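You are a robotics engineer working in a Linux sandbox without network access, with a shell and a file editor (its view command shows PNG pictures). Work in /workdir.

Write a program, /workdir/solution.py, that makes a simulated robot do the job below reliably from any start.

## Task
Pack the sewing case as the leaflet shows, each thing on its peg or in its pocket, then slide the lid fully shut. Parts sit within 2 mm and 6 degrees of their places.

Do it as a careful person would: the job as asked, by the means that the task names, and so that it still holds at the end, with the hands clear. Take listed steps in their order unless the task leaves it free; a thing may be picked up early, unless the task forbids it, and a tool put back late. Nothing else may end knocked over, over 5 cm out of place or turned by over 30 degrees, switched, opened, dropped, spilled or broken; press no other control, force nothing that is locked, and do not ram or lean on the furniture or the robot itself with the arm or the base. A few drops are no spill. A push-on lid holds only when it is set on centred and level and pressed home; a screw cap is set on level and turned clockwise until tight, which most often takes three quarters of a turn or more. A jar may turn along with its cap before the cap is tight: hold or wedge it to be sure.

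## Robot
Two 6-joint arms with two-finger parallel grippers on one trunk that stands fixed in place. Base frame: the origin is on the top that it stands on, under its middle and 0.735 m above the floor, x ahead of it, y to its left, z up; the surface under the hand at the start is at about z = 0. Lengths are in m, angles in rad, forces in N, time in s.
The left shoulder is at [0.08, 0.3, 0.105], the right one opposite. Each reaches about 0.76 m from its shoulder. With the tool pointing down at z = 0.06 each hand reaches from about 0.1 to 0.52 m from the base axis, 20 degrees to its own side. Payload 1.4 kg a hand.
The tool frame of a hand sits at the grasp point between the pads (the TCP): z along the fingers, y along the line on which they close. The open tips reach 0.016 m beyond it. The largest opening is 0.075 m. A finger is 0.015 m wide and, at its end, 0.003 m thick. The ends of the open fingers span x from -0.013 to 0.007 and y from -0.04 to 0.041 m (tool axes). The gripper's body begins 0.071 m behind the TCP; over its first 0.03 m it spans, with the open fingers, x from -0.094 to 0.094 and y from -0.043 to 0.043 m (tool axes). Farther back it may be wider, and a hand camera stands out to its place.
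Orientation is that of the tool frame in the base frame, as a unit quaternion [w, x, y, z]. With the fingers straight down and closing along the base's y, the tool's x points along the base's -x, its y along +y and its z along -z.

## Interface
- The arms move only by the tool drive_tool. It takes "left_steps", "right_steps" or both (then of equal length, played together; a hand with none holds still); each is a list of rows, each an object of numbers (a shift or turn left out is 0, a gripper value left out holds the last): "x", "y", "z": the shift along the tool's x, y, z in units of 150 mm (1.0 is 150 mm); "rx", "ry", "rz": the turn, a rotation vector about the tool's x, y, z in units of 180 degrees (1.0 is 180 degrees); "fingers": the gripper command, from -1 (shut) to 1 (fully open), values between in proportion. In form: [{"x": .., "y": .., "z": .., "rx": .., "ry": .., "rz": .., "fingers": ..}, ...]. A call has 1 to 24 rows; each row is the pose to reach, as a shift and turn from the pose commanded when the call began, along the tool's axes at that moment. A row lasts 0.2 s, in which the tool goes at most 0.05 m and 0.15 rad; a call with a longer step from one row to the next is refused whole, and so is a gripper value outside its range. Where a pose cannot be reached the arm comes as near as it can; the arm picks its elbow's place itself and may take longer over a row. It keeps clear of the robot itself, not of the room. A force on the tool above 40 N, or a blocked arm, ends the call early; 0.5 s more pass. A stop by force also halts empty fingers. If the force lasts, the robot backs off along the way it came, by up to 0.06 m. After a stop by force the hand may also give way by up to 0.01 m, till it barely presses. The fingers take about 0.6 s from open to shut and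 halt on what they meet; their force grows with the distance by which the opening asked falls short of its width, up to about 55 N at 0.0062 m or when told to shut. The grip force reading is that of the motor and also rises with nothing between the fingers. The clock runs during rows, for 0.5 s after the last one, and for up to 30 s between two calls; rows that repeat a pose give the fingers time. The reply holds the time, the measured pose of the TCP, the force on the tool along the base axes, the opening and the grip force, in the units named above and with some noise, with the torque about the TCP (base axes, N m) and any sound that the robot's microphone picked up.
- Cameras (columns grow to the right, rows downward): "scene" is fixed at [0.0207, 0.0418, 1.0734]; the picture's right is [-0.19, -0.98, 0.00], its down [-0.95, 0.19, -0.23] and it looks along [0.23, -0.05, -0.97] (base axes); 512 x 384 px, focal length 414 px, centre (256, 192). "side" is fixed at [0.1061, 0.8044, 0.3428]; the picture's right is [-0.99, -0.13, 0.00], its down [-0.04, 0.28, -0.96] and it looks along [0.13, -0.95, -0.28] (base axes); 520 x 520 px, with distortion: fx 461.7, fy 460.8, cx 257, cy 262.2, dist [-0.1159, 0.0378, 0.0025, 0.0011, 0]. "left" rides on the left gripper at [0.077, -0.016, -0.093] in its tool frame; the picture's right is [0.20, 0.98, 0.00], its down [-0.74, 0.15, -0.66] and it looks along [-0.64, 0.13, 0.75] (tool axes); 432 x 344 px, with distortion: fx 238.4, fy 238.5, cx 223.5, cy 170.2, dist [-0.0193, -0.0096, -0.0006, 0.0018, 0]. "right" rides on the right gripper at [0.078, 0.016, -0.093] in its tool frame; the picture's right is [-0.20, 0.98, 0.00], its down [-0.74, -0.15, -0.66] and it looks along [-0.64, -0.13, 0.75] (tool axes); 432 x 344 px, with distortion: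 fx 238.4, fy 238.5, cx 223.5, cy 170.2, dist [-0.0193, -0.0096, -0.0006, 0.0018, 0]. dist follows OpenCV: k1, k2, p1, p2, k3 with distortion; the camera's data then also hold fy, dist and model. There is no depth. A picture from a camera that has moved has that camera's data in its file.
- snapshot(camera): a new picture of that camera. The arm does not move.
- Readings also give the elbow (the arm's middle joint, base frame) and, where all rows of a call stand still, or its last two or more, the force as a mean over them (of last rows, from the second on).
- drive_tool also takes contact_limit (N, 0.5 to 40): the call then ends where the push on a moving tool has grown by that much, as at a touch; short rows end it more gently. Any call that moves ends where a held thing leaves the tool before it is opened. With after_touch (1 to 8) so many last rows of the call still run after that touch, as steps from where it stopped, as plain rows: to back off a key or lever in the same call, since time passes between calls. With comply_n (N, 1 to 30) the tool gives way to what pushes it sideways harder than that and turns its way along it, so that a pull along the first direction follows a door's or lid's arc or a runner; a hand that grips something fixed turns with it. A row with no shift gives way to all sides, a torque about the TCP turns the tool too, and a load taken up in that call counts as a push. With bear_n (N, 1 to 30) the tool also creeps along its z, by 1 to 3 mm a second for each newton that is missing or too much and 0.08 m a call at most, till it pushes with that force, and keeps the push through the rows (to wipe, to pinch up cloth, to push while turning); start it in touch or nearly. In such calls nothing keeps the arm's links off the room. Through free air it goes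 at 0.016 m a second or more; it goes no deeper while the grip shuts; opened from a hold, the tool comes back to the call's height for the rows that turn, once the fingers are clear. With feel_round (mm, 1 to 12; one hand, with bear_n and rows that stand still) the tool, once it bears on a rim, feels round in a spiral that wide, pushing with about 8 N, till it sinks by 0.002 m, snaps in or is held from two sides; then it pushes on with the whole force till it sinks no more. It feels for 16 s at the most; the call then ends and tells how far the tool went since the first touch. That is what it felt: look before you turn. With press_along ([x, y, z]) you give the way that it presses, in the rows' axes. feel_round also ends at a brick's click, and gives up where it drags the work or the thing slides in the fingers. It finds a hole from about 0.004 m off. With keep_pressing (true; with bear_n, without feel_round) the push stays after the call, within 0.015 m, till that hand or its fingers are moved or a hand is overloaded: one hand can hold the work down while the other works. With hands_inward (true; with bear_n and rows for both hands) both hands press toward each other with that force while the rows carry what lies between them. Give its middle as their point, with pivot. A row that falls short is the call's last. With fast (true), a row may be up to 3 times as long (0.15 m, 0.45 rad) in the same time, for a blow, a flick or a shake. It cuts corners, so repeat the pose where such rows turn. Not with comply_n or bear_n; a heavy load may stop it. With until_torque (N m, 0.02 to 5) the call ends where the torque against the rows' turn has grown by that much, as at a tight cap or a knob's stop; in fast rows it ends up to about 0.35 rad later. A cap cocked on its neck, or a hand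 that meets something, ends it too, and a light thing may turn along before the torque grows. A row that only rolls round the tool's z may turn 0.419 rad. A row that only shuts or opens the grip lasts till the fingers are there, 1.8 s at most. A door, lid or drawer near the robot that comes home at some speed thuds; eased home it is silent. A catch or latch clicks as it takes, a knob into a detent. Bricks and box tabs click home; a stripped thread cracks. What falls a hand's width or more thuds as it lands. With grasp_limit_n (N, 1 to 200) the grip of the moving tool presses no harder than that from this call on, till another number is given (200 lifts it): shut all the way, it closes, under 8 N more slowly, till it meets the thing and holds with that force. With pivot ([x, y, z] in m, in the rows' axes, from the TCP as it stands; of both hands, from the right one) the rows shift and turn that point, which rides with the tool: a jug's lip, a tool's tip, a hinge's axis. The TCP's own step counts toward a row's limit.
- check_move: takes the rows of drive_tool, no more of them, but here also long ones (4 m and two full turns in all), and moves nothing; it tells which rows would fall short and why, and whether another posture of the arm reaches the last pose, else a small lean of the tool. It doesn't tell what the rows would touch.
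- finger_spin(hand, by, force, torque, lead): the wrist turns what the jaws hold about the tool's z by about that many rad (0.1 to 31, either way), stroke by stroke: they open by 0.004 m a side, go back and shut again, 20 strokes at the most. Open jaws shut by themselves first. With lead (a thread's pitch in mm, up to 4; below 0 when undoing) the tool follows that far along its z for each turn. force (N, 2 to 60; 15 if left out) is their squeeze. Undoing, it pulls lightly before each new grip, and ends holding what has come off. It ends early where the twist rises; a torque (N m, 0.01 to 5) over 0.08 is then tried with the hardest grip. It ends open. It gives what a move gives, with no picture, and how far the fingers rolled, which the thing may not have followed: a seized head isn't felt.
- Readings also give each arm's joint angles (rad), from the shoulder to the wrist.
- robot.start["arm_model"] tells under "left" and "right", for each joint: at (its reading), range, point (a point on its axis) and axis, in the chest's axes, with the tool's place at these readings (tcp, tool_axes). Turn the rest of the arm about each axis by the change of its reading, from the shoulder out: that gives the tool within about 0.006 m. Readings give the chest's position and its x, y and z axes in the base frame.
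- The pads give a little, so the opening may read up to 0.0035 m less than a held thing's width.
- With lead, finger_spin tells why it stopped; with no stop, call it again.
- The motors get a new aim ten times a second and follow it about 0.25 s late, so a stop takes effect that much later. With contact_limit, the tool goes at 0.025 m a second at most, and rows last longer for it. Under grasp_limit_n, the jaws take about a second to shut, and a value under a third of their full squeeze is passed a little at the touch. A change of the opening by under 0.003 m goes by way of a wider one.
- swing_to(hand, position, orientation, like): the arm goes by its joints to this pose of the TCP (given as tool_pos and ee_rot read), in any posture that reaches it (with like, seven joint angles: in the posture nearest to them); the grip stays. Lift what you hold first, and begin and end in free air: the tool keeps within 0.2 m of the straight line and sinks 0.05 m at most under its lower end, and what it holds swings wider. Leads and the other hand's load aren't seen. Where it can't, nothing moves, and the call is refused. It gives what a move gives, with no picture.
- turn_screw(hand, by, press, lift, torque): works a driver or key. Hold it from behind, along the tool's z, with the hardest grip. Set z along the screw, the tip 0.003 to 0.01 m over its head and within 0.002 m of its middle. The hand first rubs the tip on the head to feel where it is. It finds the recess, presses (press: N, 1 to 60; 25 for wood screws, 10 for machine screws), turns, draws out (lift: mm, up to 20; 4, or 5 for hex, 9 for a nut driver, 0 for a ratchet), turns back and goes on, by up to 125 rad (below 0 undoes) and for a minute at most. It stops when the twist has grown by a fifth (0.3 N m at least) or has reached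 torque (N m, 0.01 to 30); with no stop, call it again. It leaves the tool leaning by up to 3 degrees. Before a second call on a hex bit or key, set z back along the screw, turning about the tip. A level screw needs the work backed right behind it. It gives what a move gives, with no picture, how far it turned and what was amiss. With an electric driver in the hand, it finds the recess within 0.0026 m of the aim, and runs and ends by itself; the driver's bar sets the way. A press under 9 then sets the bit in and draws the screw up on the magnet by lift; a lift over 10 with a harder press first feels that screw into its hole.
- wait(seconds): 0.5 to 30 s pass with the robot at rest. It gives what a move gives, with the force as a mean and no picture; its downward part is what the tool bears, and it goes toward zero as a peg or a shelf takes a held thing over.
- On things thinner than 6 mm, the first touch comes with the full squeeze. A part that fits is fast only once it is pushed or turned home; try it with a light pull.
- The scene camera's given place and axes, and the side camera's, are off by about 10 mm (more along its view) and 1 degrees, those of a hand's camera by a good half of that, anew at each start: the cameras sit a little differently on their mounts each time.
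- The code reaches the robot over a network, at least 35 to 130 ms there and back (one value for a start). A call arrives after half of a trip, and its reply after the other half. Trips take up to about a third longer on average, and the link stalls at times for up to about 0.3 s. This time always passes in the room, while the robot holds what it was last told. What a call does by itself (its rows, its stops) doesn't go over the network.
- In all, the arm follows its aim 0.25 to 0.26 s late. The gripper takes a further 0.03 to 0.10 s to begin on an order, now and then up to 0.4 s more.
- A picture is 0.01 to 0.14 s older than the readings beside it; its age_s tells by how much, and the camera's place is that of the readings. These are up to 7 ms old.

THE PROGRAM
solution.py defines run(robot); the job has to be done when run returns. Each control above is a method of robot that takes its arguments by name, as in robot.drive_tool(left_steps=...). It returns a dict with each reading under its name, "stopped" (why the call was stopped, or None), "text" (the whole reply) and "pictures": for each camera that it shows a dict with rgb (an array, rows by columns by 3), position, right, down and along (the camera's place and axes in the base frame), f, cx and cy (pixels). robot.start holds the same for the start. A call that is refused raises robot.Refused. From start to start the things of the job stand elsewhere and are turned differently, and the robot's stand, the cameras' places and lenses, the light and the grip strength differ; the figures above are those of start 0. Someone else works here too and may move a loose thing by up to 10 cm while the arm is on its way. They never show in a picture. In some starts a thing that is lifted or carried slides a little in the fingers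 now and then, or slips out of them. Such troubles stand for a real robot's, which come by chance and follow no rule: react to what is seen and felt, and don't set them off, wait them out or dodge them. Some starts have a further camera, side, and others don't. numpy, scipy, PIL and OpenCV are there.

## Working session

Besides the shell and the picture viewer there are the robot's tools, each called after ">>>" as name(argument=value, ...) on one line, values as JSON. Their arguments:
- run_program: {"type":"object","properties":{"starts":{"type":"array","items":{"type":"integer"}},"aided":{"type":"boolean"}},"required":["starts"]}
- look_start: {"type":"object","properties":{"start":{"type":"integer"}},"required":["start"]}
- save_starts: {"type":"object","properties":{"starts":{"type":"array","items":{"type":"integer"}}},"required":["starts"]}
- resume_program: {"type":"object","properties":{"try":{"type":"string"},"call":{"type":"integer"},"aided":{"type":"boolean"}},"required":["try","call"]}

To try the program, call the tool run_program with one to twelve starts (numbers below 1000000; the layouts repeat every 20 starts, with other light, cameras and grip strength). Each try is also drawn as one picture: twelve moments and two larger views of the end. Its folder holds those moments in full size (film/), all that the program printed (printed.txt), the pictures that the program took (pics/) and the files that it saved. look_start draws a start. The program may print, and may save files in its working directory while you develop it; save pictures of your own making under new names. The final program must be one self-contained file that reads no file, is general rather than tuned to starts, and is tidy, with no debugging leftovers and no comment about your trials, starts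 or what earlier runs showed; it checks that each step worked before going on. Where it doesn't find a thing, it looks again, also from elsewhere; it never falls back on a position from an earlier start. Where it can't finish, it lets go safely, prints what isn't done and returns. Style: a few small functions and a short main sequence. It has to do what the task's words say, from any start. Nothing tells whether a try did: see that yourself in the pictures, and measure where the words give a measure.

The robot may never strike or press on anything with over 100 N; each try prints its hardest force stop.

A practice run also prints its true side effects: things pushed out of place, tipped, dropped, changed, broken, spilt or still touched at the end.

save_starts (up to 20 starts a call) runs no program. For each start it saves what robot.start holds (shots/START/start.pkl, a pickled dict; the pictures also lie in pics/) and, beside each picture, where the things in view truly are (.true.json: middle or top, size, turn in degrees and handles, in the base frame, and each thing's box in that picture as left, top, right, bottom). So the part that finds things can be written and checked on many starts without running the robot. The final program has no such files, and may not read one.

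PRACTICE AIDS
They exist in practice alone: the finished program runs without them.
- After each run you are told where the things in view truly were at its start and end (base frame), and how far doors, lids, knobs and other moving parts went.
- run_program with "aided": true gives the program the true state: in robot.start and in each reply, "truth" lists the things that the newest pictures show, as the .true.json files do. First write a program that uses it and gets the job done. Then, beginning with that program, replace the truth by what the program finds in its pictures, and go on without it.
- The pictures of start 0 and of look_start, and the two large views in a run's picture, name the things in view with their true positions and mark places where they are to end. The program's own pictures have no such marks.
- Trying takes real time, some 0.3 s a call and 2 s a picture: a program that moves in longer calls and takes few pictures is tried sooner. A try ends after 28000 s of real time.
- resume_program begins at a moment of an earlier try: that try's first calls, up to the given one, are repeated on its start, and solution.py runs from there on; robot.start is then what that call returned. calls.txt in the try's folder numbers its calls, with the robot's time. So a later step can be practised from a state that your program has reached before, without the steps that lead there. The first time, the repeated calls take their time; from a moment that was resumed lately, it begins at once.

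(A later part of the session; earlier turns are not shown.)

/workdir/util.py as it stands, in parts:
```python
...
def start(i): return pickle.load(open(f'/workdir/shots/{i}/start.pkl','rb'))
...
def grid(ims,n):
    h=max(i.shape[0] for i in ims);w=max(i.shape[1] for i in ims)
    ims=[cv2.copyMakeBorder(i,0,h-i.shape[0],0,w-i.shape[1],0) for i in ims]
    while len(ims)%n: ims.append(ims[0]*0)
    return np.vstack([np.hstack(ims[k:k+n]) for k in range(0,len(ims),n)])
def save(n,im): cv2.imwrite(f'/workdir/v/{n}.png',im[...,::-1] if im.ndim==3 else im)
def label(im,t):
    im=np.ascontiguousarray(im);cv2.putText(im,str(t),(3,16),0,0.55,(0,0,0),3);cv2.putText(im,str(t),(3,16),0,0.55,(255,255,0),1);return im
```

View /workdir/v/a.png

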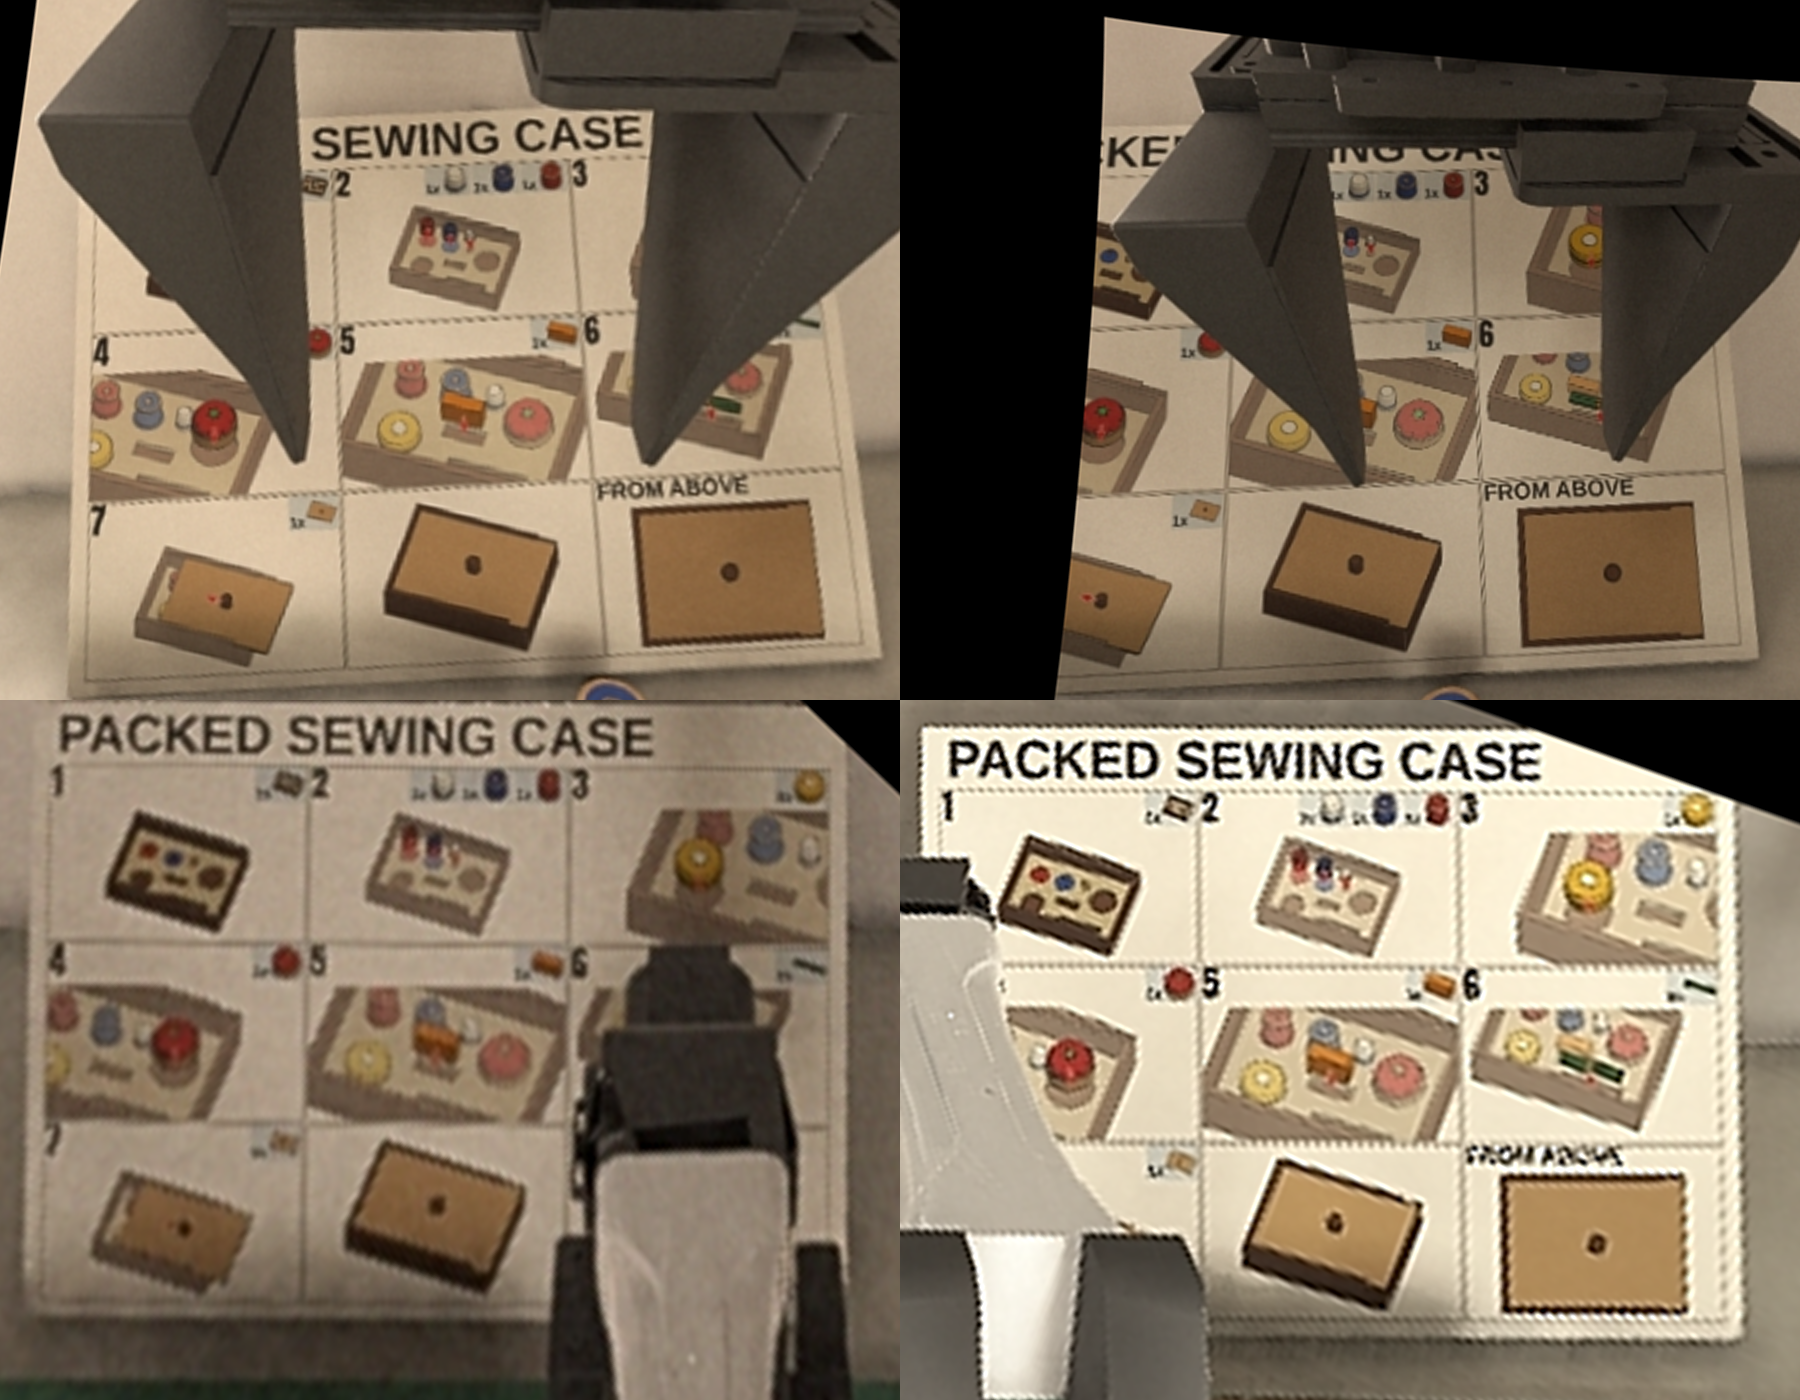

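```bash
cd /workdir; mkdir -p src; cat > src/k0.py <<'E'
import numpy as np, pickle, time, os
from scipy.spatial.transform import Rotation as Rot
DOWN=np.diag([-1.,1,-1])
def rot(v): return Rot.from_rotvec(v).as_matrix()
def rotvec(R): return Rot.from_matrix(R[:3,:3]).as_rotvec()
def frame(p=(0,0,0),R=None):
    T=np.eye(4);T[:3,3]=p
    if R is not None:T[:3,:3]=R
    return T
inv=np.linalg.inv
def ori(yaw,pitch=0):
    return Rot.from_euler('z',yaw,degrees=True).as_matrix()@Rot.from_euler('y',-pitch,degrees=True).as_matrix()@DOWN
def quat(R):
    q=Rot.from_matrix(R[:3,:3]).as_quat();return [float(q[3]),*map(float,q[:3])]
def readpose(r,h):
    w,x,y,z=r[h+'_ee_rot'];return frame(r[h+'_tool_pos'],Rot.from_quat([x,y,z,w]).as_matrix())
J=[0,1,3,4,5,6]
class Kin:
    def __init__(s,start,h):
        m=start['arm_model'][h];c=np.array(start['chest position'])
        s.at=np.array(m['at'])[J];s.lim=np.array(m['range'])[J]
        s.pt=np.array(m['point'])[J]+c;s.ax=np.array(m['axis'])[J];s.ax/=np.linalg.norm(s.ax,axis=1)[:,None]
        s.T0=frame(np.array(m['tcp'])+c,Rot.from_matrix(np.array(m['tool_axes']).T).as_matrix())
    def fk(s,q,jac=False):
        T=np.eye(4);P=[];A=[]
        Rs=rot(s.ax*(q-s.at)[:,None])
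        for p,a,R in zip(s.pt,s.ax,Rs):
            P.append(T[:3,:3]@p+T[:3,3]);A.append(T[:3,:3]@a)
            T=T@frame(p-R@p,R)
        T=T@s.T0
        if not jac:return T
        A=np.array(A)
        return T,np.vstack([np.cross(A,T[:3,3]-np.array(P)).T,A.T])
    def ik(s,T,q=None):
        q=s.at.copy() if q is None else q.copy()
        for i in range(40):
            C,Jm=s.fk(q,True)
            e=np.r_[T[:3,3]-C[:3,3],rotvec(T[:3,:3]@C[:3,:3].T)]
            if np.abs(e).max()<1e-5:return q
            d=np.linalg.solve(Jm.T@Jm+1e-5*np.eye(6),Jm.T@e)
            q=q+d*min(1,0.4/np.abs(d).max())
        return None
    def margin(s,T):
        q=s.ik(T)
        return -9 if q is None else min((q-s.lim[:,0]).min(),(s.lim[:,1]-q).min())
def row(D,f=None):
    r=dict(zip(['x','y','z','rx','ry','rz'],map(float,np.r_[D[:3,3]/0.15,rotvec(D)/np.pi])))
    if f is not None:r['fingers']=f
    return r
E
cat > src/e1.py <<'E'
def run(robot):
    log=[];h='right';K=Kin(robot.start,h)
    T=frame((0.36,-0.2,0.11),ori(20,5))
    r=robot.swing_to(hand=h,position=list(T[:3,3]),orientation=quat(T))
    q0=K.ik(T);cur=T
    def go(qs,tag):
        nonlocal cur
        Ts=[K.fk(q) for q in qs]
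        r=robot.drive_tool(**{h+'_steps':[row(inv(cur)@t) for t in Ts]});cur=Ts[-1]
        r.pop('text');log.append((tag,qs[-1],r))
    for k in range(3): go([q0],'still')
    for j in range(6):
        st=0.004 if j<3 else 0.008
        for a in list(range(1,9))+list(range(7,-9,-1))+list(range(-7,1)):
            q=q0.copy();q[j]+=a*st;go([q],j)
    pickle.dump((robot.start['arm_model'],log),open('log.pkl','wb'))
E
cat src/k0.py src/e1.py > solution.py
python3 -c "
import sys;sys.path.insert(0,'src')
from k0 import *
from util import start
s=start(0);K=Kin(s,'right');np.set_printoptions(precision=4,suppress=True,linewidth=150)
print(K.fk(K.at),readpose(s,'right'))
for q,p in [([0.459, 0.567, 0.0, 0.716, 1.534, 1.712, 0.424],[0.4379, -0.1192, 0.213]),([0.332, 0.293, 0.0, 1.614, 1.189, 1.232, -1.398],[0.3875, -0.1722, 0.0882])]:
    print(K.fk(np.array(q)[J])[:3,3]-p)
for yaw in (0,90):
  for pitch in (-20,-10,0,10,20,30):
    print(yaw,pitch,end=': ')
    for z in (0.02,0.05,0.08,0.1,0.12,0.15,0.2):
        rs=[r for r in np.arange(0.02,0.7,0.01) if K.margin(frame((0.06+r,-0.3,z),ori(0,pitch)@rot([0,0,np.radians(yaw)])))>0.02]
        print(z,'%.2f-%.2f'%(min(rs),max(rs)) if rs else '---------',end=' | ')
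    print()
"
```

```text
[[-0.9996 -0.005  -0.0278  0.3992]
 [-0.0052  1.      0.0071 -0.2958]
 [ 0.0278  0.0072 -0.9996  0.1256]
 [ 0.      0.      0.      1.    ]] [[-0.9996 -0.0059 -0.028   0.399 ]
 [-0.0061  1.      0.0059 -0.2959]
 [ 0.028   0.0061 -0.9996  0.1257]
 [ 0.      0.      0.      1.    ]]
[ 0.     -0.0003  0.0004]
[-0.0002  0.0002  0.0001]
0 -20: 0.02 0.02-0.35 | 0.05 0.02-0.32 | 0.08 0.02-0.28 | 0.1 0.06-0.23 | 0.12 --------- | 0.15 --------- | 0.2 --------- | 
0 -10: 0.02 0.02-0.41 | 0.05 0.02-0.38 | 0.08 0.02-0.35 | 0.1 0.05-0.33 | 0.12 0.09-0.29 | 0.15 --------- | 0.2 --------- | 
0 0: 0.02 0.02-0.46 | 0.05 0.02-0.44 | 0.08 0.03-0.42 | 0.1 0.04-0.40 | 0.12 0.07-0.38 | 0.15 0.12-0.33 | 0.2 --------- | 
0 10: 0.02 0.02-0.50 | 0.05 0.02-0.49 | 0.08 0.03-0.48 | 0.1 0.04-0.47 | 0.12 0.06-0.45 | 0.15 0.09-0.42 | 0.2 0.18-0.33 | 
0 20: 0.02 0.02-0.55 | 0.05 0.03-0.54 | 0.08 0.03-0.53 | 0.1 0.04-0.52 | 0.12 0.05-0.50 | 0.15 0.07-0.49 | 0.2 0.12-0.44 | 
0 30: 0.02 0.06-0.59 | 0.05 0.04-0.58 | 0.08 0.04-0.57 | 0.1 0.04-0.56 | 0.12 0.05-0.55 | 0.15 0.06-0.53 | 0.2 0.09-0.50 | 
90 -20: 0.02 0.02-0.37 | 0.05 0.02-0.34 | 0.08 0.07-0.29 | 0.1 0.14-0.22 | 0.12 --------- | 0.15 --------- | 0.2 --------- | 
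90 -10: 0.02 0.02-0.44 | 0.05 0.02-0.42 | 0.08 0.06-0.39 | 0.1 0.09-0.36 | 0.12 0.14-0.31 | 0.15 --------- | 0.2 --------- | 
90 0: 0.02 0.02-0.50 | 0.05 0.02-0.49 | 0.08 0.05-0.46 | 0.1 0.08-0.45 | 0.12 0.10-0.42 | 0.15 0.15-0.37 | 0.2 --------- | 
90 10: 0.02 0.02-0.55 | 0.05 0.03-0.54 | 0.08 0.06-0.52 | 0.1 0.07-0.51 | 0.12 0.09-0.50 | 0.15 0.12-0.47 | 0.2 0.20-0.39 | 
90 20: 0.02 0.02-0.59 | 0.05 0.05-0.58 | 0.08 0.07-0.57 | 0.1 0.08-0.56 | 0.12 0.09-0.55 | 0.15 0.11-0.53 | 0.2 0.15-0.49 | 
90 30: 0.02 0.02-0.63 | 0.05 0.08-0.63 | 0.08 0.09-0.62 | 0.1 0.10-0.61 | 0.12 0.10-0.60 | 0.15 0.11-0.58 | 0.2 0.13-0.55 | 
```

>>> run_program(starts=[0,1])

```text
start 0: the program ran to its end; ended at 148 s after 196 calls; force stops 0; side effects: none; picture: runs/004_start0/film.png
truly, at the start (base frame, m): wooden sewing case middle [0.385, -0.033, 0.035], turned -90.0 degrees; red cotton reel middle [0.38, 0.231, 0.021], turned 157.0 degrees; blue cotton reel middle [0.502, -0.174, 0.021], turned 155.0 degrees; china thimble middle [0.407, 0.167, 0.018], turned 82.0 degrees; tomato pincushion middle [0.185, 0.162, 0.021], turned 155.0 degrees; round pocket tape middle [0.177, -0.328, 0.014], turned 10.0 degrees; beeswax block middle [0.391, 0.307, 0.017], turned -52.0 degrees; green needle case middle [0.25, -0.023, 0.014], turned 177.0 degrees; sliding lid middle [0.328, -0.399, 0.019], turned 91.0 degrees; sewing case project board middle [0.355, -0.063, 0.003], turned -90.0 degrees; sewing case leaflet middle [0.643, -0.121, 0.133], turned -90.0 degrees
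truly, at the end (base frame, m): wooden sewing case middle [0.385, -0.033, 0.035], turned -90.0 degrees; red cotton reel middle [0.38, 0.231, 0.021], turned 157.0 degrees; blue cotton reel middle [0.502, -0.174, 0.021], turned 155.0 degrees; china thimble middle [0.407, 0.167, 0.018], turned 82.0 degrees; tomato pincushion middle [0.185, 0.162, 0.021], turned 155.0 degrees; round pocket tape middle [0.177, -0.328, 0.014], turned 10.0 degrees; beeswax block middle [0.391, 0.307, 0.017], turned -52.0 degrees; green needle case middle [0.25, -0.023, 0.014], turned 177.0 degrees; sliding lid middle [0.328, -0.399, 0.019], turned 91.0 degrees; sewing case project board middle [0.355, -0.063, 0.003], turned -90.0 degrees; sewing case leaflet middle [0.643, -0.121, 0.133], turned -90.0 degrees

start 1: the program ran to its end; ended at 166 s after 196 calls; force stops 0; side effects: none; picture: runs/004_start1/film.png
truly, at the start (base frame, m): wooden sewing case middle [0.367, 0.05, 0.035], turned -91.0 degrees; red cotton reel middle [0.407, 0.458, 0.015], turned 166.0 degrees; blue cotton reel middle [0.183, -0.036, 0.021], turned 90.0 degrees; china thimble middle [0.238, 0.223, 0.018], turned -64.0 degrees; tomato pincushion middle [0.195, 0.155, 0.023], turned 146.0 degrees; round pocket tape middle [0.224, -0.126, 0.017], turned -85.0 degrees; beeswax block middle [0.347, 0.324, 0.02], turned -7.0 degrees; green needle case middle [0.232, 0.061, 0.014], turned 178.0 degrees; sliding lid middle [0.38, -0.284, 0.019], turned -71.0 degrees; sewing case project board middle [0.337, 0.02, 0.003], turned -91.0 degrees; sewing case leaflet middle [0.631, 0.016, 0.133], turned -89.0 degrees; brass thumb nut middle [0.174, 0.11, -0.218], turned -90.0 degrees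; winder project board middle [0.259, 0.04, -0.228], turned -90.0 degrees
truly, at the end (base frame, m): wooden sewing case middle [0.367, 0.05, 0.035], turned -91.0 degrees; red cotton reel middle [0.407, 0.458, 0.015], turned 166.0 degrees; blue cotton reel middle [0.183, -0.036, 0.021], turned 90.0 degrees; china thimble middle [0.238, 0.223, 0.018], turned -64.0 degrees; tomato pincushion middle [0.195, 0.155, 0.023], turned 146.0 degrees; round pocket tape middle [0.224, -0.126, 0.017], turned -85.0 degrees; beeswax block middle [0.347, 0.324, 0.02], turned -7.0 degrees; green needle case middle [0.232, 0.061, 0.014], turned 178.0 degrees; sliding lid middle [0.38, -0.284, 0.019], turned -71.0 degrees; sewing case project board middle [0.337, 0.02, 0.003], turned -91.0 degrees; sewing case leaflet middle [0.631, 0.016, 0.133], turned -89.0 degrees; winder project board middle [0.259, 0.04, -0.228], turned -90.0 degrees; brass thumb nut middle [0.174, 0.11, -0.218], turned -90.0 degrees
```

```bash
cd /workdir; cat >> util.py <<'E'
import sys;sys.path.insert(0,'/workdir/src')
np.set_printoptions(precision=3,suppress=True,linewidth=170)
def plot(series,title='',w=400,h=300,dots=False):
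    im=np.full((h,w,3),255,np.uint8);A=np.vstack([np.c_[x,y] for x,y in series]);lo=A.min(0);hi=A.max(0)+1e-9
    f=lambda P:np.c_[20+(P[:,0]-lo[0])/(hi[0]-lo[0])*(w-30),h-20-(P[:,1]-lo[1])/(hi[1]-lo[1])*(h-45)].astype(np.int32)
    o=np.clip(f(np.zeros((1,2)))[0],-5,5000);cv2.line(im,(0,o[1]),(w,o[1]),(200,200,200));cv2.line(im,(o[0],0),(o[0],h),(200,200,200))
    for (x,y),c in zip(series,[(255,0,0),(0,150,0),(0,0,255),(0,0,0),(200,0,200),(0,170,170)]*9):
        P=f(np.c_[x,y])
        if not dots:cv2.polylines(im,[P],False,c)
        for p in P:cv2.circle(im,tuple(p),2,c,-1)
    cv2.putText(im,'%s x[%.3g,%.3g] y[%.3g,%.3g]'%(title,lo[0],hi[0],lo[1],hi[1]),(3,14),0,0.45,(0,0,0));return im
E
python3 -c "
from util import *
from k0 import *
ims=[]
for st in (0,1):
  m,log=pickle.load(open(f'runs/004_start{st}/log.pkl','rb'))
  q0=log[0][1]
  for t,q,r in log[:3]: print((np.array(r['right_joint angles'])[J]-q)*1000,r['right_tool_pos'],r['right_ft_force'])
  for j in range(6):
    L=[l for l in log if l[0]==j]
    x=[(q[j]-q0[j])*1000 for t,q,r in L];y=[(np.array(r['right_joint angles'])[J][j]-q0[j])*1000 for t,q,r in L]
    ims.append(plot([(x,y)],f'j{j}',300,250))
  for t,q,r in [l for l in log if l[0]==1][::3]: print((np.array(r['right_joint angles'])[J]-q)*1000,r['right_tool_pos'],r['right_ft_force'])
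save('a',grid(ims,6))
"
```

```text
[ -1.237  18.411 -18.226   7.474  -8.618   1.772] [0.3626, -0.1982, 0.1089] [3.6, 0.7, 1.5]
[ -1.237  18.411 -18.226   7.474  -8.618   1.772] [0.3625, -0.1982, 0.1089] [3.1, 0.8, 1.5]
[ -1.237  18.411 -18.226   7.474  -8.618   1.772] [0.3625, -0.1982, 0.1089] [2.2, 0.6, 0.5]
[-5.237  5.411 -4.226  1.474 -1.618 -1.228] [0.3606, -0.2011, 0.1081] [2.0, 0.2, 0.9]
[-5.237 -6.589 -1.226  0.474 -2.618 -1.228] [0.3603, -0.201, 0.107] [0.4, 0.2, 0.4]
[ -3.237 -11.589  -1.226   1.474  -1.618   0.772] [0.3599, -0.2006, 0.1056] [0.3, 0.4, 1.2]
[-5.237  1.411 -1.226  0.474 -1.618 -1.228] [0.3607, -0.2007, 0.1027] [0.1, 0.1, -0.1]
[-3.237 13.411 -1.226 -1.526 -1.618  0.772] [0.3607, -0.2004, 0.1029] [1.2, 0.9, 0.3]
[-3.237 11.411  0.774 -1.526 -2.618  0.772] [0.3605, -0.2007, 0.1065] [0.7, 0.2, -0.4]
[-3.237 20.411  0.774 -1.526 -2.618  0.772] [0.3603, -0.2005, 0.1073] [-0.4, -0.6, -0.8]
[-3.237 19.411  0.774 -3.526 -2.618  0.772] [0.3601, -0.2004, 0.1111] [-1.2, -1.3, -2.3]
[-3.237 13.411  2.774 -3.526 -2.618  0.772] [0.3602, -0.2002, 0.1139] [1.9, -0.3, -0.1]
[-3.237  3.411  0.774 -1.526 -2.618  0.772] [0.3603, -0.2004, 0.114] [-0.3, -1.2, -0.9]
[-1.237 -8.589 -1.226  1.474 -1.618  0.772] [0.3596, -0.2004, 0.1138] [-2.4, -1.1, -1.4]
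[ 1.634  9.896 -5.755  0.491 -2.667  7.655] [0.3612, -0.198, 0.1088] [2.7, 1.0, 0.6]
[ 1.634  9.896 -5.755  0.491 -2.667  7.655] [0.3611, -0.198, 0.1088] [2.6, 0.5, 1.3]
[ 1.634  9.896 -5.755  0.491 -2.667  7.655] [0.3611, -0.198, 0.1087] [2.8, 1.1, 1.1]
[-6.366  3.896 -1.755 -0.509 -1.667 -1.345] [0.3613, -0.2017, 0.1083] [1.5, 0.2, 0.2]
[-1.366 -8.104  3.245 -2.509  0.333 -1.345] [0.36, -0.2004, 0.1068] [-0.6, -0.3, -0.1]
[ -1.366 -20.104   5.245  -4.509   0.333  -1.345] [0.3602, -0.2005, 0.1063] [-0.5, -0.3, 0.7]
[-1.366 -7.104  5.245 -2.509  0.333 -1.345] [0.36, -0.2006, 0.1039] [-1.4, -0.5, -0.2]
[-3.366  2.896  3.245 -0.509  2.333 -1.345] [0.36, -0.2013, 0.1046] [3.4, 0.5, 1.3]
[-1.366 14.896  3.245 -0.509  0.333 -1.345] [0.3601, -0.2006, 0.1046] [0.5, 0.7, -1.2]
[-1.366 14.896  3.245 -0.509  2.333  0.655] [0.36, -0.2004, 0.109] [0.8, 0.8, -0.7]
[-3.366 17.896  1.245  0.491  0.333  0.655] [0.3598, -0.2014, 0.1114] [0.9, 0.7, -0.1]
[-3.366 13.896  1.245  0.491  0.333  0.655] [0.36, -0.201, 0.1143] [2.0, 0.2, 0.4]
[-1.366  1.896  1.245  0.491  0.333  0.655] [0.3597, -0.2006, 0.1142] [1.8, 0.0, 0.8]
[ 0.634 -9.104  1.245  0.491  0.333  0.655] [0.3594, -0.2003, 0.1133] [1.1, 0.2, 0.8]
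```

View /workdir/v/a.png

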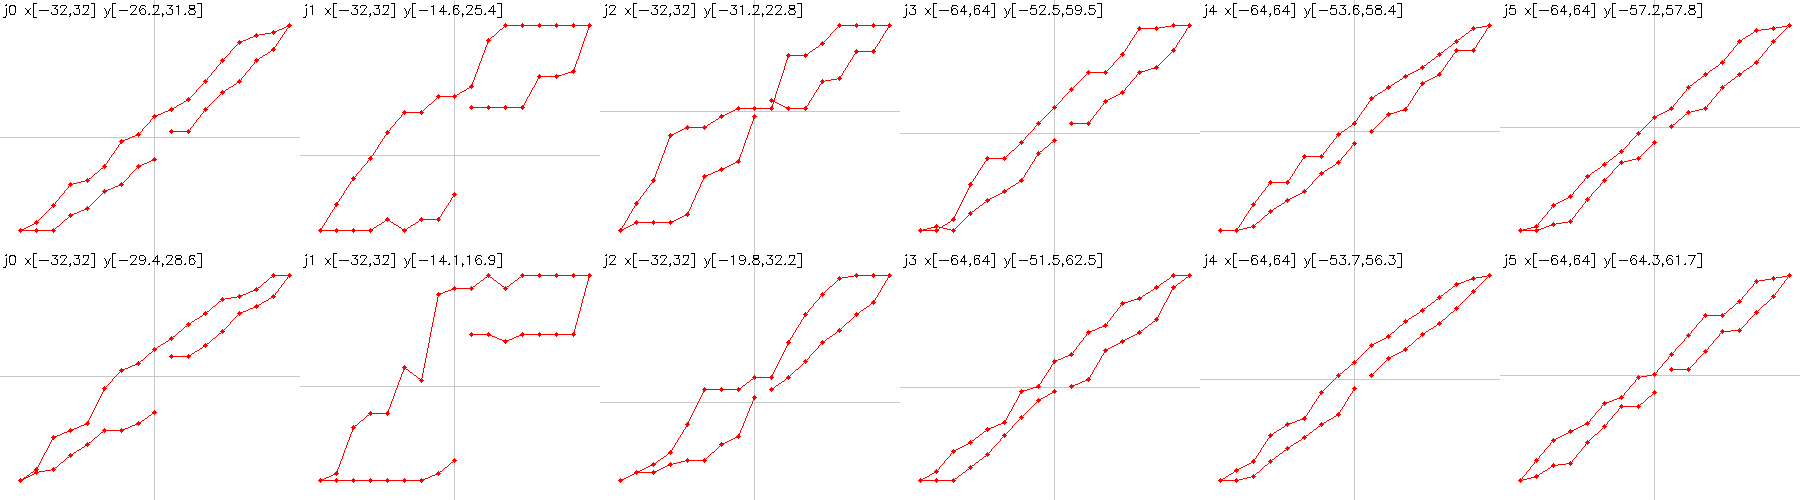

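```bash
cd /workdir; python3 -c "
from util import *
from k0 import *
m,log=pickle.load(open(f'runs/004_start1/log.pkl','rb'))
K=Kin(start(1),'right')
q0=log[0][1]
for j in (1,3):
  for t,q,r in [l for l in log if l[0]==j][:26]:
    qm=np.array(r['right_joint angles'])[J]
    print(round((q-q0)[j]*1000),np.round(qm*1000).astype(int),r['right_tool_pos'],r['right_ee_rot'],np.round((K.fk(qm)[:3,3]-r['right_tool_pos'])*1000,1),r['right_elbow'],r['time_s'])
"
```

```text
4 [ 318  265 1580 1215 1567  -26] [0.3613, -0.2017, 0.1083] [0.04, -0.171, 0.984, 0.008] [-0.2  0.2 -0.3] [0.1449, -0.272, 0.3601] 31.5
8 [ 318  265 1580 1215 1567  -26] [0.3612, -0.2014, 0.1083] [0.04, -0.171, 0.984, 0.008] [-0.1 -0.1 -0.3] [0.1449, -0.272, 0.3601] 32.4
12 [ 318  264 1587 1211 1567  -26] [0.3606, -0.2015, 0.1069] [0.039, -0.171, 0.984, 0.008] [-0.2 -0.3 -0.2] [0.1449, -0.272, 0.3601] 33.2
16 [ 323  265 1585 1213 1569  -26] [0.36, -0.2004, 0.1068] [0.039, -0.174, 0.984, 0.006] [ 0.  -0.2  0.1] [0.1449, -0.272, 0.3601] 34.0
20 [ 323  265 1587 1213 1569  -26] [0.36, -0.2006, 0.1066] [0.038, -0.173, 0.984, 0.007] [-0.5 -0.1 -0.2] [0.1449, -0.272, 0.3601] 34.9
24 [ 323  265 1587 1213 1569  -26] [0.36, -0.2005, 0.1065] [0.038, -0.174, 0.984, 0.007] [-0.5 -0.2 -0.1] [0.1449, -0.272, 0.3601] 35.7
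28 [ 323  265 1587 1211 1569  -26] [0.3602, -0.2005, 0.1063] [0.039, -0.174, 0.984, 0.007] [-0.2 -0.1  0.1] [0.1449, -0.272, 0.3601] 36.6
32 [ 321  274 1587 1213 1569  -26] [0.3601, -0.2007, 0.1038] [0.034, -0.173, 0.984, 0.006] [-0.4 -0.6 -0.1] [0.147, -0.2708, 0.3591] 37.4
28 [ 323  274 1587 1213 1569  -26] [0.3599, -0.2006, 0.1039] [0.033, -0.174, 0.984, 0.006] [-0.4 -0.1 -0.2] [0.147, -0.2708, 0.3591] 38.3
24 [ 323  274 1587 1213 1569  -26] [0.36, -0.2006, 0.1039] [0.033, -0.174, 0.984, 0.006] [-0.5 -0.1 -0.2] [0.147, -0.2708, 0.3591] 39.1
20 [ 321  274 1587 1213 1569  -26] [0.3602, -0.2009, 0.1041] [0.034, -0.173, 0.984, 0.006] [-0.5 -0.4 -0.4] [0.147, -0.2708, 0.3591] 40.0
16 [ 323  274 1587 1213 1569  -26] [0.36, -0.2005, 0.1041] [0.034, -0.174, 0.984, 0.006] [-0.5 -0.2 -0.4] [0.147, -0.2708, 0.3591] 40.8
12 [ 321  272 1585 1215 1571  -26] [0.36, -0.2013, 0.1046] [0.035, -0.173, 0.984, 0.005] [-0.1 -0.3  0.2] [0.1459, -0.2712, 0.359] 41.6
8 [ 323  274 1585 1213 1569  -26] [0.3603, -0.2006, 0.1044] [0.034, -0.174, 0.984, 0.006] [-0.3  0.  -0.2] [0.1471, -0.2711, 0.359] 42.5
4 [ 323  272 1585 1213 1569  -26] [0.3603, -0.2005, 0.1046] [0.035, -0.174, 0.984, 0.006] [-0.3 -0.1  0.2] [0.146, -0.2709, 0.359] 43.3
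0 [ 323  272 1585 1215 1569  -26] [0.3601, -0.2006, 0.1046] [0.034, -0.174, 0.984, 0.006] [-0.6 -0.1  0.2] [0.146, -0.2709, 0.359] 44.2
-4 [ 321  271 1585 1215 1569  -26] [0.3599, -0.2008, 0.1056] [0.036, -0.173, 0.984, 0.006] [-0.2 -0.5 -0.5] [0.146, -0.2709, 0.359] 45.0
-8 [ 323  258 1585 1215 1571  -24] [0.36, -0.2004, 0.1091] [0.041, -0.173, 0.984, 0.007] [-0.4 -0.6 -0.1] [0.1431, -0.2718, 0.36] 45.9
-12 [ 323  260 1585 1215 1571  -24] [0.36, -0.2004, 0.109] [0.041, -0.173, 0.984, 0.007] [-0.4 -0.6 -0.6] [0.1431, -0.2718, 0.36] 46.7
-16 [ 321  253 1585 1215 1569  -24] [0.3602, -0.2011, 0.1107] [0.044, -0.172, 0.984, 0.008] [-0.5 -0.2 -0.2] [0.1421, -0.2729, 0.3612] 47.5
-20 [ 321  253 1583 1215 1569  -24] [0.3602, -0.2011, 0.1107] [0.044, -0.172, 0.984, 0.008] [-0.1 -0.   0.2] [0.1421, -0.2729, 0.3612] 48.4
-24 [ 321  251 1583 1216 1569  -24] [0.3598, -0.2014, 0.1114] [0.045, -0.172, 0.984, 0.008] [0.1 0.2 0.1] [0.1411, -0.2731, 0.361] 49.2
-28 [ 321  244 1583 1216 1571  -26] [0.3599, -0.201, 0.1138] [0.048, -0.173, 0.984, 0.008] [ 0.1 -0.6 -0.2] [0.1389, -0.2739, 0.361] 50.0
-32 [ 321  243 1583 1216 1569  -24] [0.3599, -0.201, 0.1143] [0.049, -0.172, 0.984, 0.008] [-0.1 -0.2 -0.4] [0.1389, -0.2739, 0.361] 50.9
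-28 [ 321  243 1583 1216 1569  -24] [0.36, -0.201, 0.1143] [0.049, -0.172, 0.984, 0.008] [-0.2 -0.2 -0.4] [0.1389, -0.2739, 0.361] 51.7
-24 [ 323  243 1583 1216 1571  -24] [0.3599, -0.2008, 0.1142] [0.049, -0.172, 0.984, 0.008] [-0.2 -0.1 -0.3] [0.1389, -0.2739, 0.361] 52.6
8 [ 323  255 1585 1216 1569  -24] [0.3597, -0.2008, 0.1102] [0.043, -0.173, 0.984, 0.008] [-0.5  0.1 -0.3] [0.1421, -0.273, 0.3599] 86.0
16 [ 321  255 1585 1220 1569  -24] [0.3588, -0.2013, 0.1102] [0.04, -0.172, 0.984, 0.007] [-0.3 -0.3 -0.2] [0.1421, -0.273, 0.3599] 86.9
24 [ 323  255 1583 1236 1571  -24] [0.3554, -0.2021, 0.1107] [0.033, -0.173, 0.984, 0.005] [-0.2 -0.3  0.2] [0.142, -0.272, 0.3603] 87.7
32 [ 321  255 1583 1241 1569  -24] [0.3541, -0.2029, 0.1108] [0.03, -0.173, 0.984, 0.005] [ 0.1 -0.2  0.2] [0.1419, -0.2731, 0.3597] 88.6
40 [ 321  255 1583 1246 1569  -24] [0.3531, -0.203, 0.1108] [0.028, -0.173, 0.985, 0.005] [-0.1 -0.5  0.3] [0.1419, -0.2731, 0.3597] 89.4
48 [ 321  255 1583 1253 1569  -24] [0.3512, -0.2044, 0.111] [0.024, -0.172, 0.985, 0.005] [0.2 0.4 0.4] [0.1419, -0.2731, 0.3597] 90.3
56 [ 323  257 1583 1271 1569  -24] [0.347, -0.2049, 0.1118] [0.015, -0.173, 0.985, 0.003] [ 0.1  0.1 -0.4] [0.1422, -0.2719, 0.3599] 91.2
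64 [ 323  255 1583 1278 1569  -24] [0.3457, -0.2052, 0.1123] [0.013, -0.174, 0.985, 0.002] [-0.2 -0.1 -0.1] [0.1422, -0.2719, 0.3599] 92.2
56 [ 323  257 1581 1278 1569  -24] [0.3458, -0.2052, 0.1123] [0.013, -0.173, 0.985, 0.003] [ 0.2  0.  -0.2] [0.1422, -0.2719, 0.3599] 93.1
48 [ 323  257 1581 1271 1569  -24] [0.3475, -0.2045, 0.1118] [0.016, -0.173, 0.985, 0.003] [ 0.1 -0.1  0. ] [0.1422, -0.2719, 0.3599] 93.9
40 [ 323  257 1581 1265 1569  -24] [0.3484, -0.204, 0.112] [0.019, -0.174, 0.985, 0.003] [ 0.5 -0.2 -0.4] [0.1422, -0.2719, 0.3599] 94.8
32 [ 321  255 1581 1262 1569  -24] [0.3498, -0.2044, 0.1118] [0.021, -0.173, 0.985, 0.004] [ 0.  -0.1  0.3] [0.1421, -0.273, 0.3599] 95.7
24 [ 321  255 1581 1250 1569  -24] [0.3527, -0.2032, 0.1116] [0.027, -0.173, 0.985, 0.006] [-0.1 -0.4  0.1] [0.1421, -0.273, 0.3599] 96.6
16 [ 323  257 1581 1246 1569  -24] [0.3534, -0.2025, 0.1115] [0.029, -0.173, 0.985, 0.005] [-0.1 -0.2 -0.5] [0.1421, -0.2722, 0.36] 97.4
8 [ 323  255 1581 1234 1569  -24] [0.3562, -0.2018, 0.1112] [0.035, -0.173, 0.984, 0.006] [-0.2 -0.   0. ] [0.1419, -0.2729, 0.36] 98.3
0 [ 325  257 1581 1230 1569  -24] [0.3566, -0.2012, 0.1109] [0.036, -0.173, 0.984, 0.006] [ 0.2  0.3 -0.3] [0.1419, -0.2723, 0.3599] 99.1
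-8 [ 323  255 1581 1216 1569  -24] [0.36, -0.2004, 0.111] [0.043, -0.173, 0.984, 0.007] [ 0.2 -0.  -0.2] [0.1419, -0.273, 0.36] 99.9
-16 [ 325  257 1581 1213 1569  -24] [0.361, -0.1996, 0.1106] [0.046, -0.173, 0.984, 0.007] [-0.3  0.  -0.5] [0.1418, -0.2721, 0.36] 100.8
-24 [ 323  255 1581 1196 1569  -24] [0.365, -0.1987, 0.1103] [0.054, -0.173, 0.983, 0.01] [-0.2 -0.2  0.1] [0.1418, -0.2721, 0.36] 101.6
-32 [ 325  255 1581 1192 1571  -24] [0.3659, -0.1982, 0.1103] [0.056, -0.173, 0.983, 0.009] [-0.3 -0.1  0. ] [0.1418, -0.2721, 0.36] 102.5
-40 [ 325  255 1581 1185 1571  -24] [0.3676, -0.1978, 0.1101] [0.059, -0.173, 0.983, 0.01] [-0.3  0.1  0.1] [0.1418, -0.2721, 0.36] 103.3
-48 [ 325  257 1581 1180 1571  -24] [0.3685, -0.1973, 0.1101] [0.061, -0.173, 0.983, 0.01] [-0.1 -0.  -0.5] [0.1418, -0.2721, 0.36] 104.1
-56 [ 323  255 1581 1169 1569  -24] [0.3713, -0.1969, 0.1102] [0.067, -0.172, 0.983, 0.011] [-0.2  0.1 -0.2] [0.1422, -0.2729, 0.3601] 105.0
-64 [ 325  257 1581 1164 1571  -23] [0.3721, -0.1958, 0.1098] [0.07, -0.173, 0.982, 0.011] [ 0.  -0.2 -0.4] [0.142, -0.2722, 0.36] 105.8
-56 [ 323  257 1581 1164 1569  -24] [0.3723, -0.196, 0.1098] [0.07, -0.172, 0.983, 0.011] [-0.1 -0.4 -0.4] [0.142, -0.2722, 0.36] 106.6
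-48 [ 325  255 1581 1164 1569  -23] [0.3721, -0.1957, 0.1099] [0.07, -0.173, 0.982, 0.011] [-0.1 -0.   0.1] [0.1421, -0.272, 0.3609] 107.5
```

```bash
cd /workdir
cat >> src/k0.py <<'E'
class A0:
    def __init__(s,robot,h,log):
        s.robot=robot;s.h=h;s.K=Kin(robot.start,h);s.log=log;s.side=1 if h=='left' else -1
        s.base=np.array([0.06,0.3*s.side]);s.cmd=readpose(robot.start,h)
        s.r=robot.swing_to(hand=h,position=list(s.cmd[:3,3]),orientation=quat(s.cmd))
    def radial(s,p,pitch=0,roll=0):
        return frame(p,ori(np.degrees(np.arctan2(p[1]-s.base[1],p[0]-s.base[0])),pitch)@rot([0,0,-np.radians(roll)]))
    def move(s,T,f=None,step=0.04,hold=1,**kw):
        if s.K.margin(T)<0.0: print('unreachable',T[:3,3]);return False
        D=inv(s.cmd)@T;n=int(max(np.linalg.norm(D[:3,3])/step,np.linalg.norm(rotvec(D))/0.13))+1
        Ts=[s.cmd@frame(D[:3,3]*a,rot(rotvec(D)*a)) for a in np.arange(1,n+1)/n]+[T]*hold
        for k in range(0,len(Ts),24):
            s.r=s.robot.drive_tool(**{s.h+'_steps':[row(inv(s.cmd)@t,f) for t in Ts[k:k+24]]},**kw);s.cmd=Ts[k:k+24][-1]
            if s.r['stopped'] or 'reach' in s.r['text']:print('STOP',s.r['stopped'],[l for l in s.r['text'].split('\n') if 'reach' in l])
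        return True
    def snap(s,tag,cam=None):
        x=s.robot.snapshot(camera=cam or s.h)
        s.log.append(dict(tag=tag,h=s.h,pic=x['pictures'][cam or s.h],truth={t['name']:t for t in x.get('truth',[])},r={k:v for k,v in s.r.items() if k.startswith(s.h)},cmd=s.cmd))
E
cat > src/e2.py <<'E'
def run(robot):
    log=[];A={h:A0(robot,h,log) for h in ('left','right')}
    tr={t['name']:t for t in robot.start['truth']}
    c=np.array(tr['wooden sewing case']['centre'])
    for h,a in A.items():
        T=a.radial((0.16,a.side*0.52,0.06),0,-a.side*40);a.move(a.radial((0.16,a.side*0.52,0.12)))
        for f in (1,0.5,0,-0.5,-1):
            a.move(T,f,hold=4);a.snap('fing')
        a.move(a.radial((0.16,a.side*0.52,0.12)),1)
    a.snap('scene','scene')
    for h,a in A.items():
        for dx,dy,z,pitch,roll in [(0.0,0.06,0.14,10,0),(0.0,0.06,0.11,0,50),(0.02,0.04,0.10,5,-45),(0.04,0.0,0.10,12,-45),(0.0,-0.03,0.10,15,50),(0.05,-0.04,0.11,22,0),(0.0,0.04,0.10,5,110),(-0.04,0.04,0.10,0,-100),(0,0.12,0.085,0,50),(0.05,0.11,0.085,0,20),(-0.06,0.11,0.085,0,100)]:
            if a.move(a.radial((c[0]+dx,c[1]+a.side*dy,z),pitch,-a.side*roll)):a.snap('case')
        a.move(a.radial((0.3,a.side*0.3,0.12)))
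        for n,t in tr.items():
            p=np.array(t['centre'])
            if max(t['size'])>0.1 and 'lid' not in n or p[2]<0 or p[1]*a.side<0:continue
            for z,pitch,roll in [(0.05,0,0),(0.04,25,0)]:
                a.move(a.radial((p[0],p[1],0.11),10))
                if a.move(a.radial((p[0],p[1],z),pitch,roll)):a.snap(n)
            a.move(a.radial((p[0],p[1],0.11),10))
        a.move(a.radial((0.3,a.side*0.3,0.12)))
    pickle.dump(log,open('log.pkl','wb'))
E
cat src/k0.py src/e2.py > solution.py
```

```text
(no output)
```

>>> run_program(starts=[16], aided=true)

```text
start 16: the program ran to its end; ended at 146 s after 129 calls; force stops 0; side effects: none; picture: runs/005_start16/film.png
truly, at the start (base frame, m): wooden sewing case middle [0.385, 0.02, 0.035], turned -90.0 degrees; red cotton reel middle [0.226, 0.131, 0.021], turned -56.0 degrees; blue cotton reel middle [0.251, -0.137, 0.021], turned -32.0 degrees; china thimble middle [0.479, 0.179, 0.018], turned -173.0 degrees; tomato pincushion middle [0.379, 0.348, 0.021], turned 118.0 degrees; round pocket tape middle [0.145, -0.005, 0.011], turned -40.0 degrees; beeswax block middle [0.481, 0.304, 0.02], turned -159.0 degrees; green needle case middle [0.25, 0.03, 0.014], turned -176.0 degrees; sliding lid middle [0.415, -0.238, 0.019], turned -90.0 degrees; sewing case project board middle [0.355, -0.01, 0.003], turned -90.0 degrees; sewing case leaflet middle [0.637, -0.064, 0.133], turned -90.0 degrees; scrap tray middle [0.264, -0.185, -0.213], turned -90.0 degrees; bench winder middle [0.279, -0.01, -0.18], turned -90.0 degrees
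truly, at the end (base frame, m): wooden sewing case middle [0.385, 0.02, 0.035], turned -90.0 degrees; red cotton reel middle [0.226, 0.131, 0.021], turned -56.0 degrees; blue cotton reel middle [0.251, -0.137, 0.021], turned -32.0 degrees; china thimble middle [0.479, 0.179, 0.018], turned -173.0 degrees; tomato pincushion middle [0.379, 0.348, 0.021], turned 118.0 degrees; round pocket tape middle [0.145, -0.005, 0.011], turned -40.0 degrees; beeswax block middle [0.481, 0.304, 0.02], turned -159.0 degrees; green needle case middle [0.25, 0.03, 0.014], turned -176.0 degrees; sliding lid middle [0.415, -0.238, 0.019], turned -90.0 degrees; sewing case project board middle [0.355, -0.01, 0.003], turned -90.0 degrees; sewing case leaflet middle [0.637, -0.064, 0.133], turned -90.0 degrees; scrap tray middle [0.264, -0.185, -0.213], turned -90.0 degrees; bench winder middle [0.279, -0.01, -0.18], turned -90.0 degrees; winder project board middle [0.259, -0.01, -0.228], turned -90.0 degrees
STOP None ['left hand out of reach, approached as far as the arm can: row 3 (row 3: joint 6 at its end (1 is at the shoulder); short by 0.002 m and 0.14 rad)']
STOP None ['left hand out of reach, approached as far as the arm can: row 1 (row 1: joint 6 at its end (1 is at the shoulder); short by 0.004 m and 0.122 rad)']
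STOP None ['left hand out of reach, approached as far as the arm can: row 5 (row 5: joint 6 at its end (1 is at the shoulder); short by 0.004 m and 0.052 rad)']
STOP None ['left hand out of reach, approached as far as the arm can: row 6 (row 6: joint 4 at its end (1 is at the shoulder); short by 0.033 m and 0.07 rad)']
STOP None ['left hand out of reach, approached as far as the arm can: row 1 (row 1: joint 4 at its end (1 is at the shoulder); short by 0.018 m and 0.052 rad)']
STOP None ['left hand out of reach, approached as far as the arm can: row 3 (row 3: joint 4 at its end (1 is at the shoulder); short by 0.008 m and 0.017 rad)']
STOP None ['left hand out of reach, approached as far as the arm can: row 1 (row 1: joint 4 at its end (1 is at the shoulder); short by 0.02 m and 0.07 rad)']
STOP None ['right hand out of reach, approached as far as the arm can: row 3 (row 3: joint 4 at its end (1 is at the shoulder); short by 0.004 m and 0.122 rad)']
STOP None ['right hand out of reach, approached as far as the arm can: row 13 (row 13: joint 6 at its end (1 is at the shoulder); short by 0.003 m and 0.105 rad)']
STOP None ['right hand out of reach, approached as far as the arm can: row 8 (row 8: joint 6 at its end (1 is at the shoulder); short by 0.007 m and 0.122 rad)']
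STOP None ['right hand out of reach, approached as far as the arm can: row 1 (row 1: joint 6 at its end (1 is at the shoulder); short by 0.002 m and 0.122 rad)']
STOP None ['right hand out of reach, approached as far as the arm can: row 1 (row 1: joint 6 at its end (1 is at the shoulder); short by 0.004 m and 0.122 rad)']
unreachable [ 0.435 -0.09   0.085]
STOP None ['right hand out of reach, approached as far as the arm can: row 1 (row 1: joint 6 at its end (1 is at the shoulder); short by 0.007 m and 0.122 rad)']
STOP None ['right hand out of reach, approached as far as the arm can: row 18 (row 18: joint 4 at its end (1 is at the shoulder); short by 0.013 m and 0.122 rad)']
STOP None ['right hand out of reach, approached as far as the arm can: row 1 (row 1: joint 4 at its end (1 is at the shoulder); short by 0.028 m and 0.087 rad)']
```

```bash
cd /workdir; python3 -c "
from util import *
log=pickle.load(open('runs/005_start16/log.pkl','rb'))
print([(i,l['tag'][:8]) for i,l in enumerate(log)])
save('a',grid([label(cv2.resize(l['pic']['rgb'][::-1,::-1],None,fx=0.7,fy=0.7,interpolation=cv2.INTER_AREA),i) for i,l in enumerate(log) if l['tag'] in('case','fing')],6))
save('b',grid([label(l['pic']['rgb'][::-1,::-1],i) for i,l in enumerate(log) if l['tag'] not in('case','fing','scene')],4))
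"
```

```text
[(0, 'fing'), (1, 'fing'), (2, 'fing'), (3, 'fing'), (4, 'fing'), (5, 'fing'), (6, 'fing'), (7, 'fing'), (8, 'fing'), (9, 'fing'), (10, 'scene'), (11, 'case'), (12, 'case'), (13, 'case'), (14, 'case'), (15, 'case'), (16, 'case'), (17, 'case'), (18, 'case'), (19, 'case'), (20, 'case'), (21, 'case'), (22, 'red cott'), (23, 'red cott'), (24, 'china th'), (25, 'china th'), (26, 'tomato p'), (27, 'tomato p'), (28, 'beeswax '), (29, 'beeswax '), (30, 'green ne'), (31, 'green ne'), (32, 'case'), (33, 'case'), (34, 'case'), (35, 'case'), (36, 'case'), (37, 'case'), (38, 'case'), (39, 'case'), (40, 'case'), (41, 'case'), (42, 'blue cot'), (43, 'blue cot'), (44, 'round po'), (45, 'round po'), (46, 'sliding '), (47, 'sliding ')]
```

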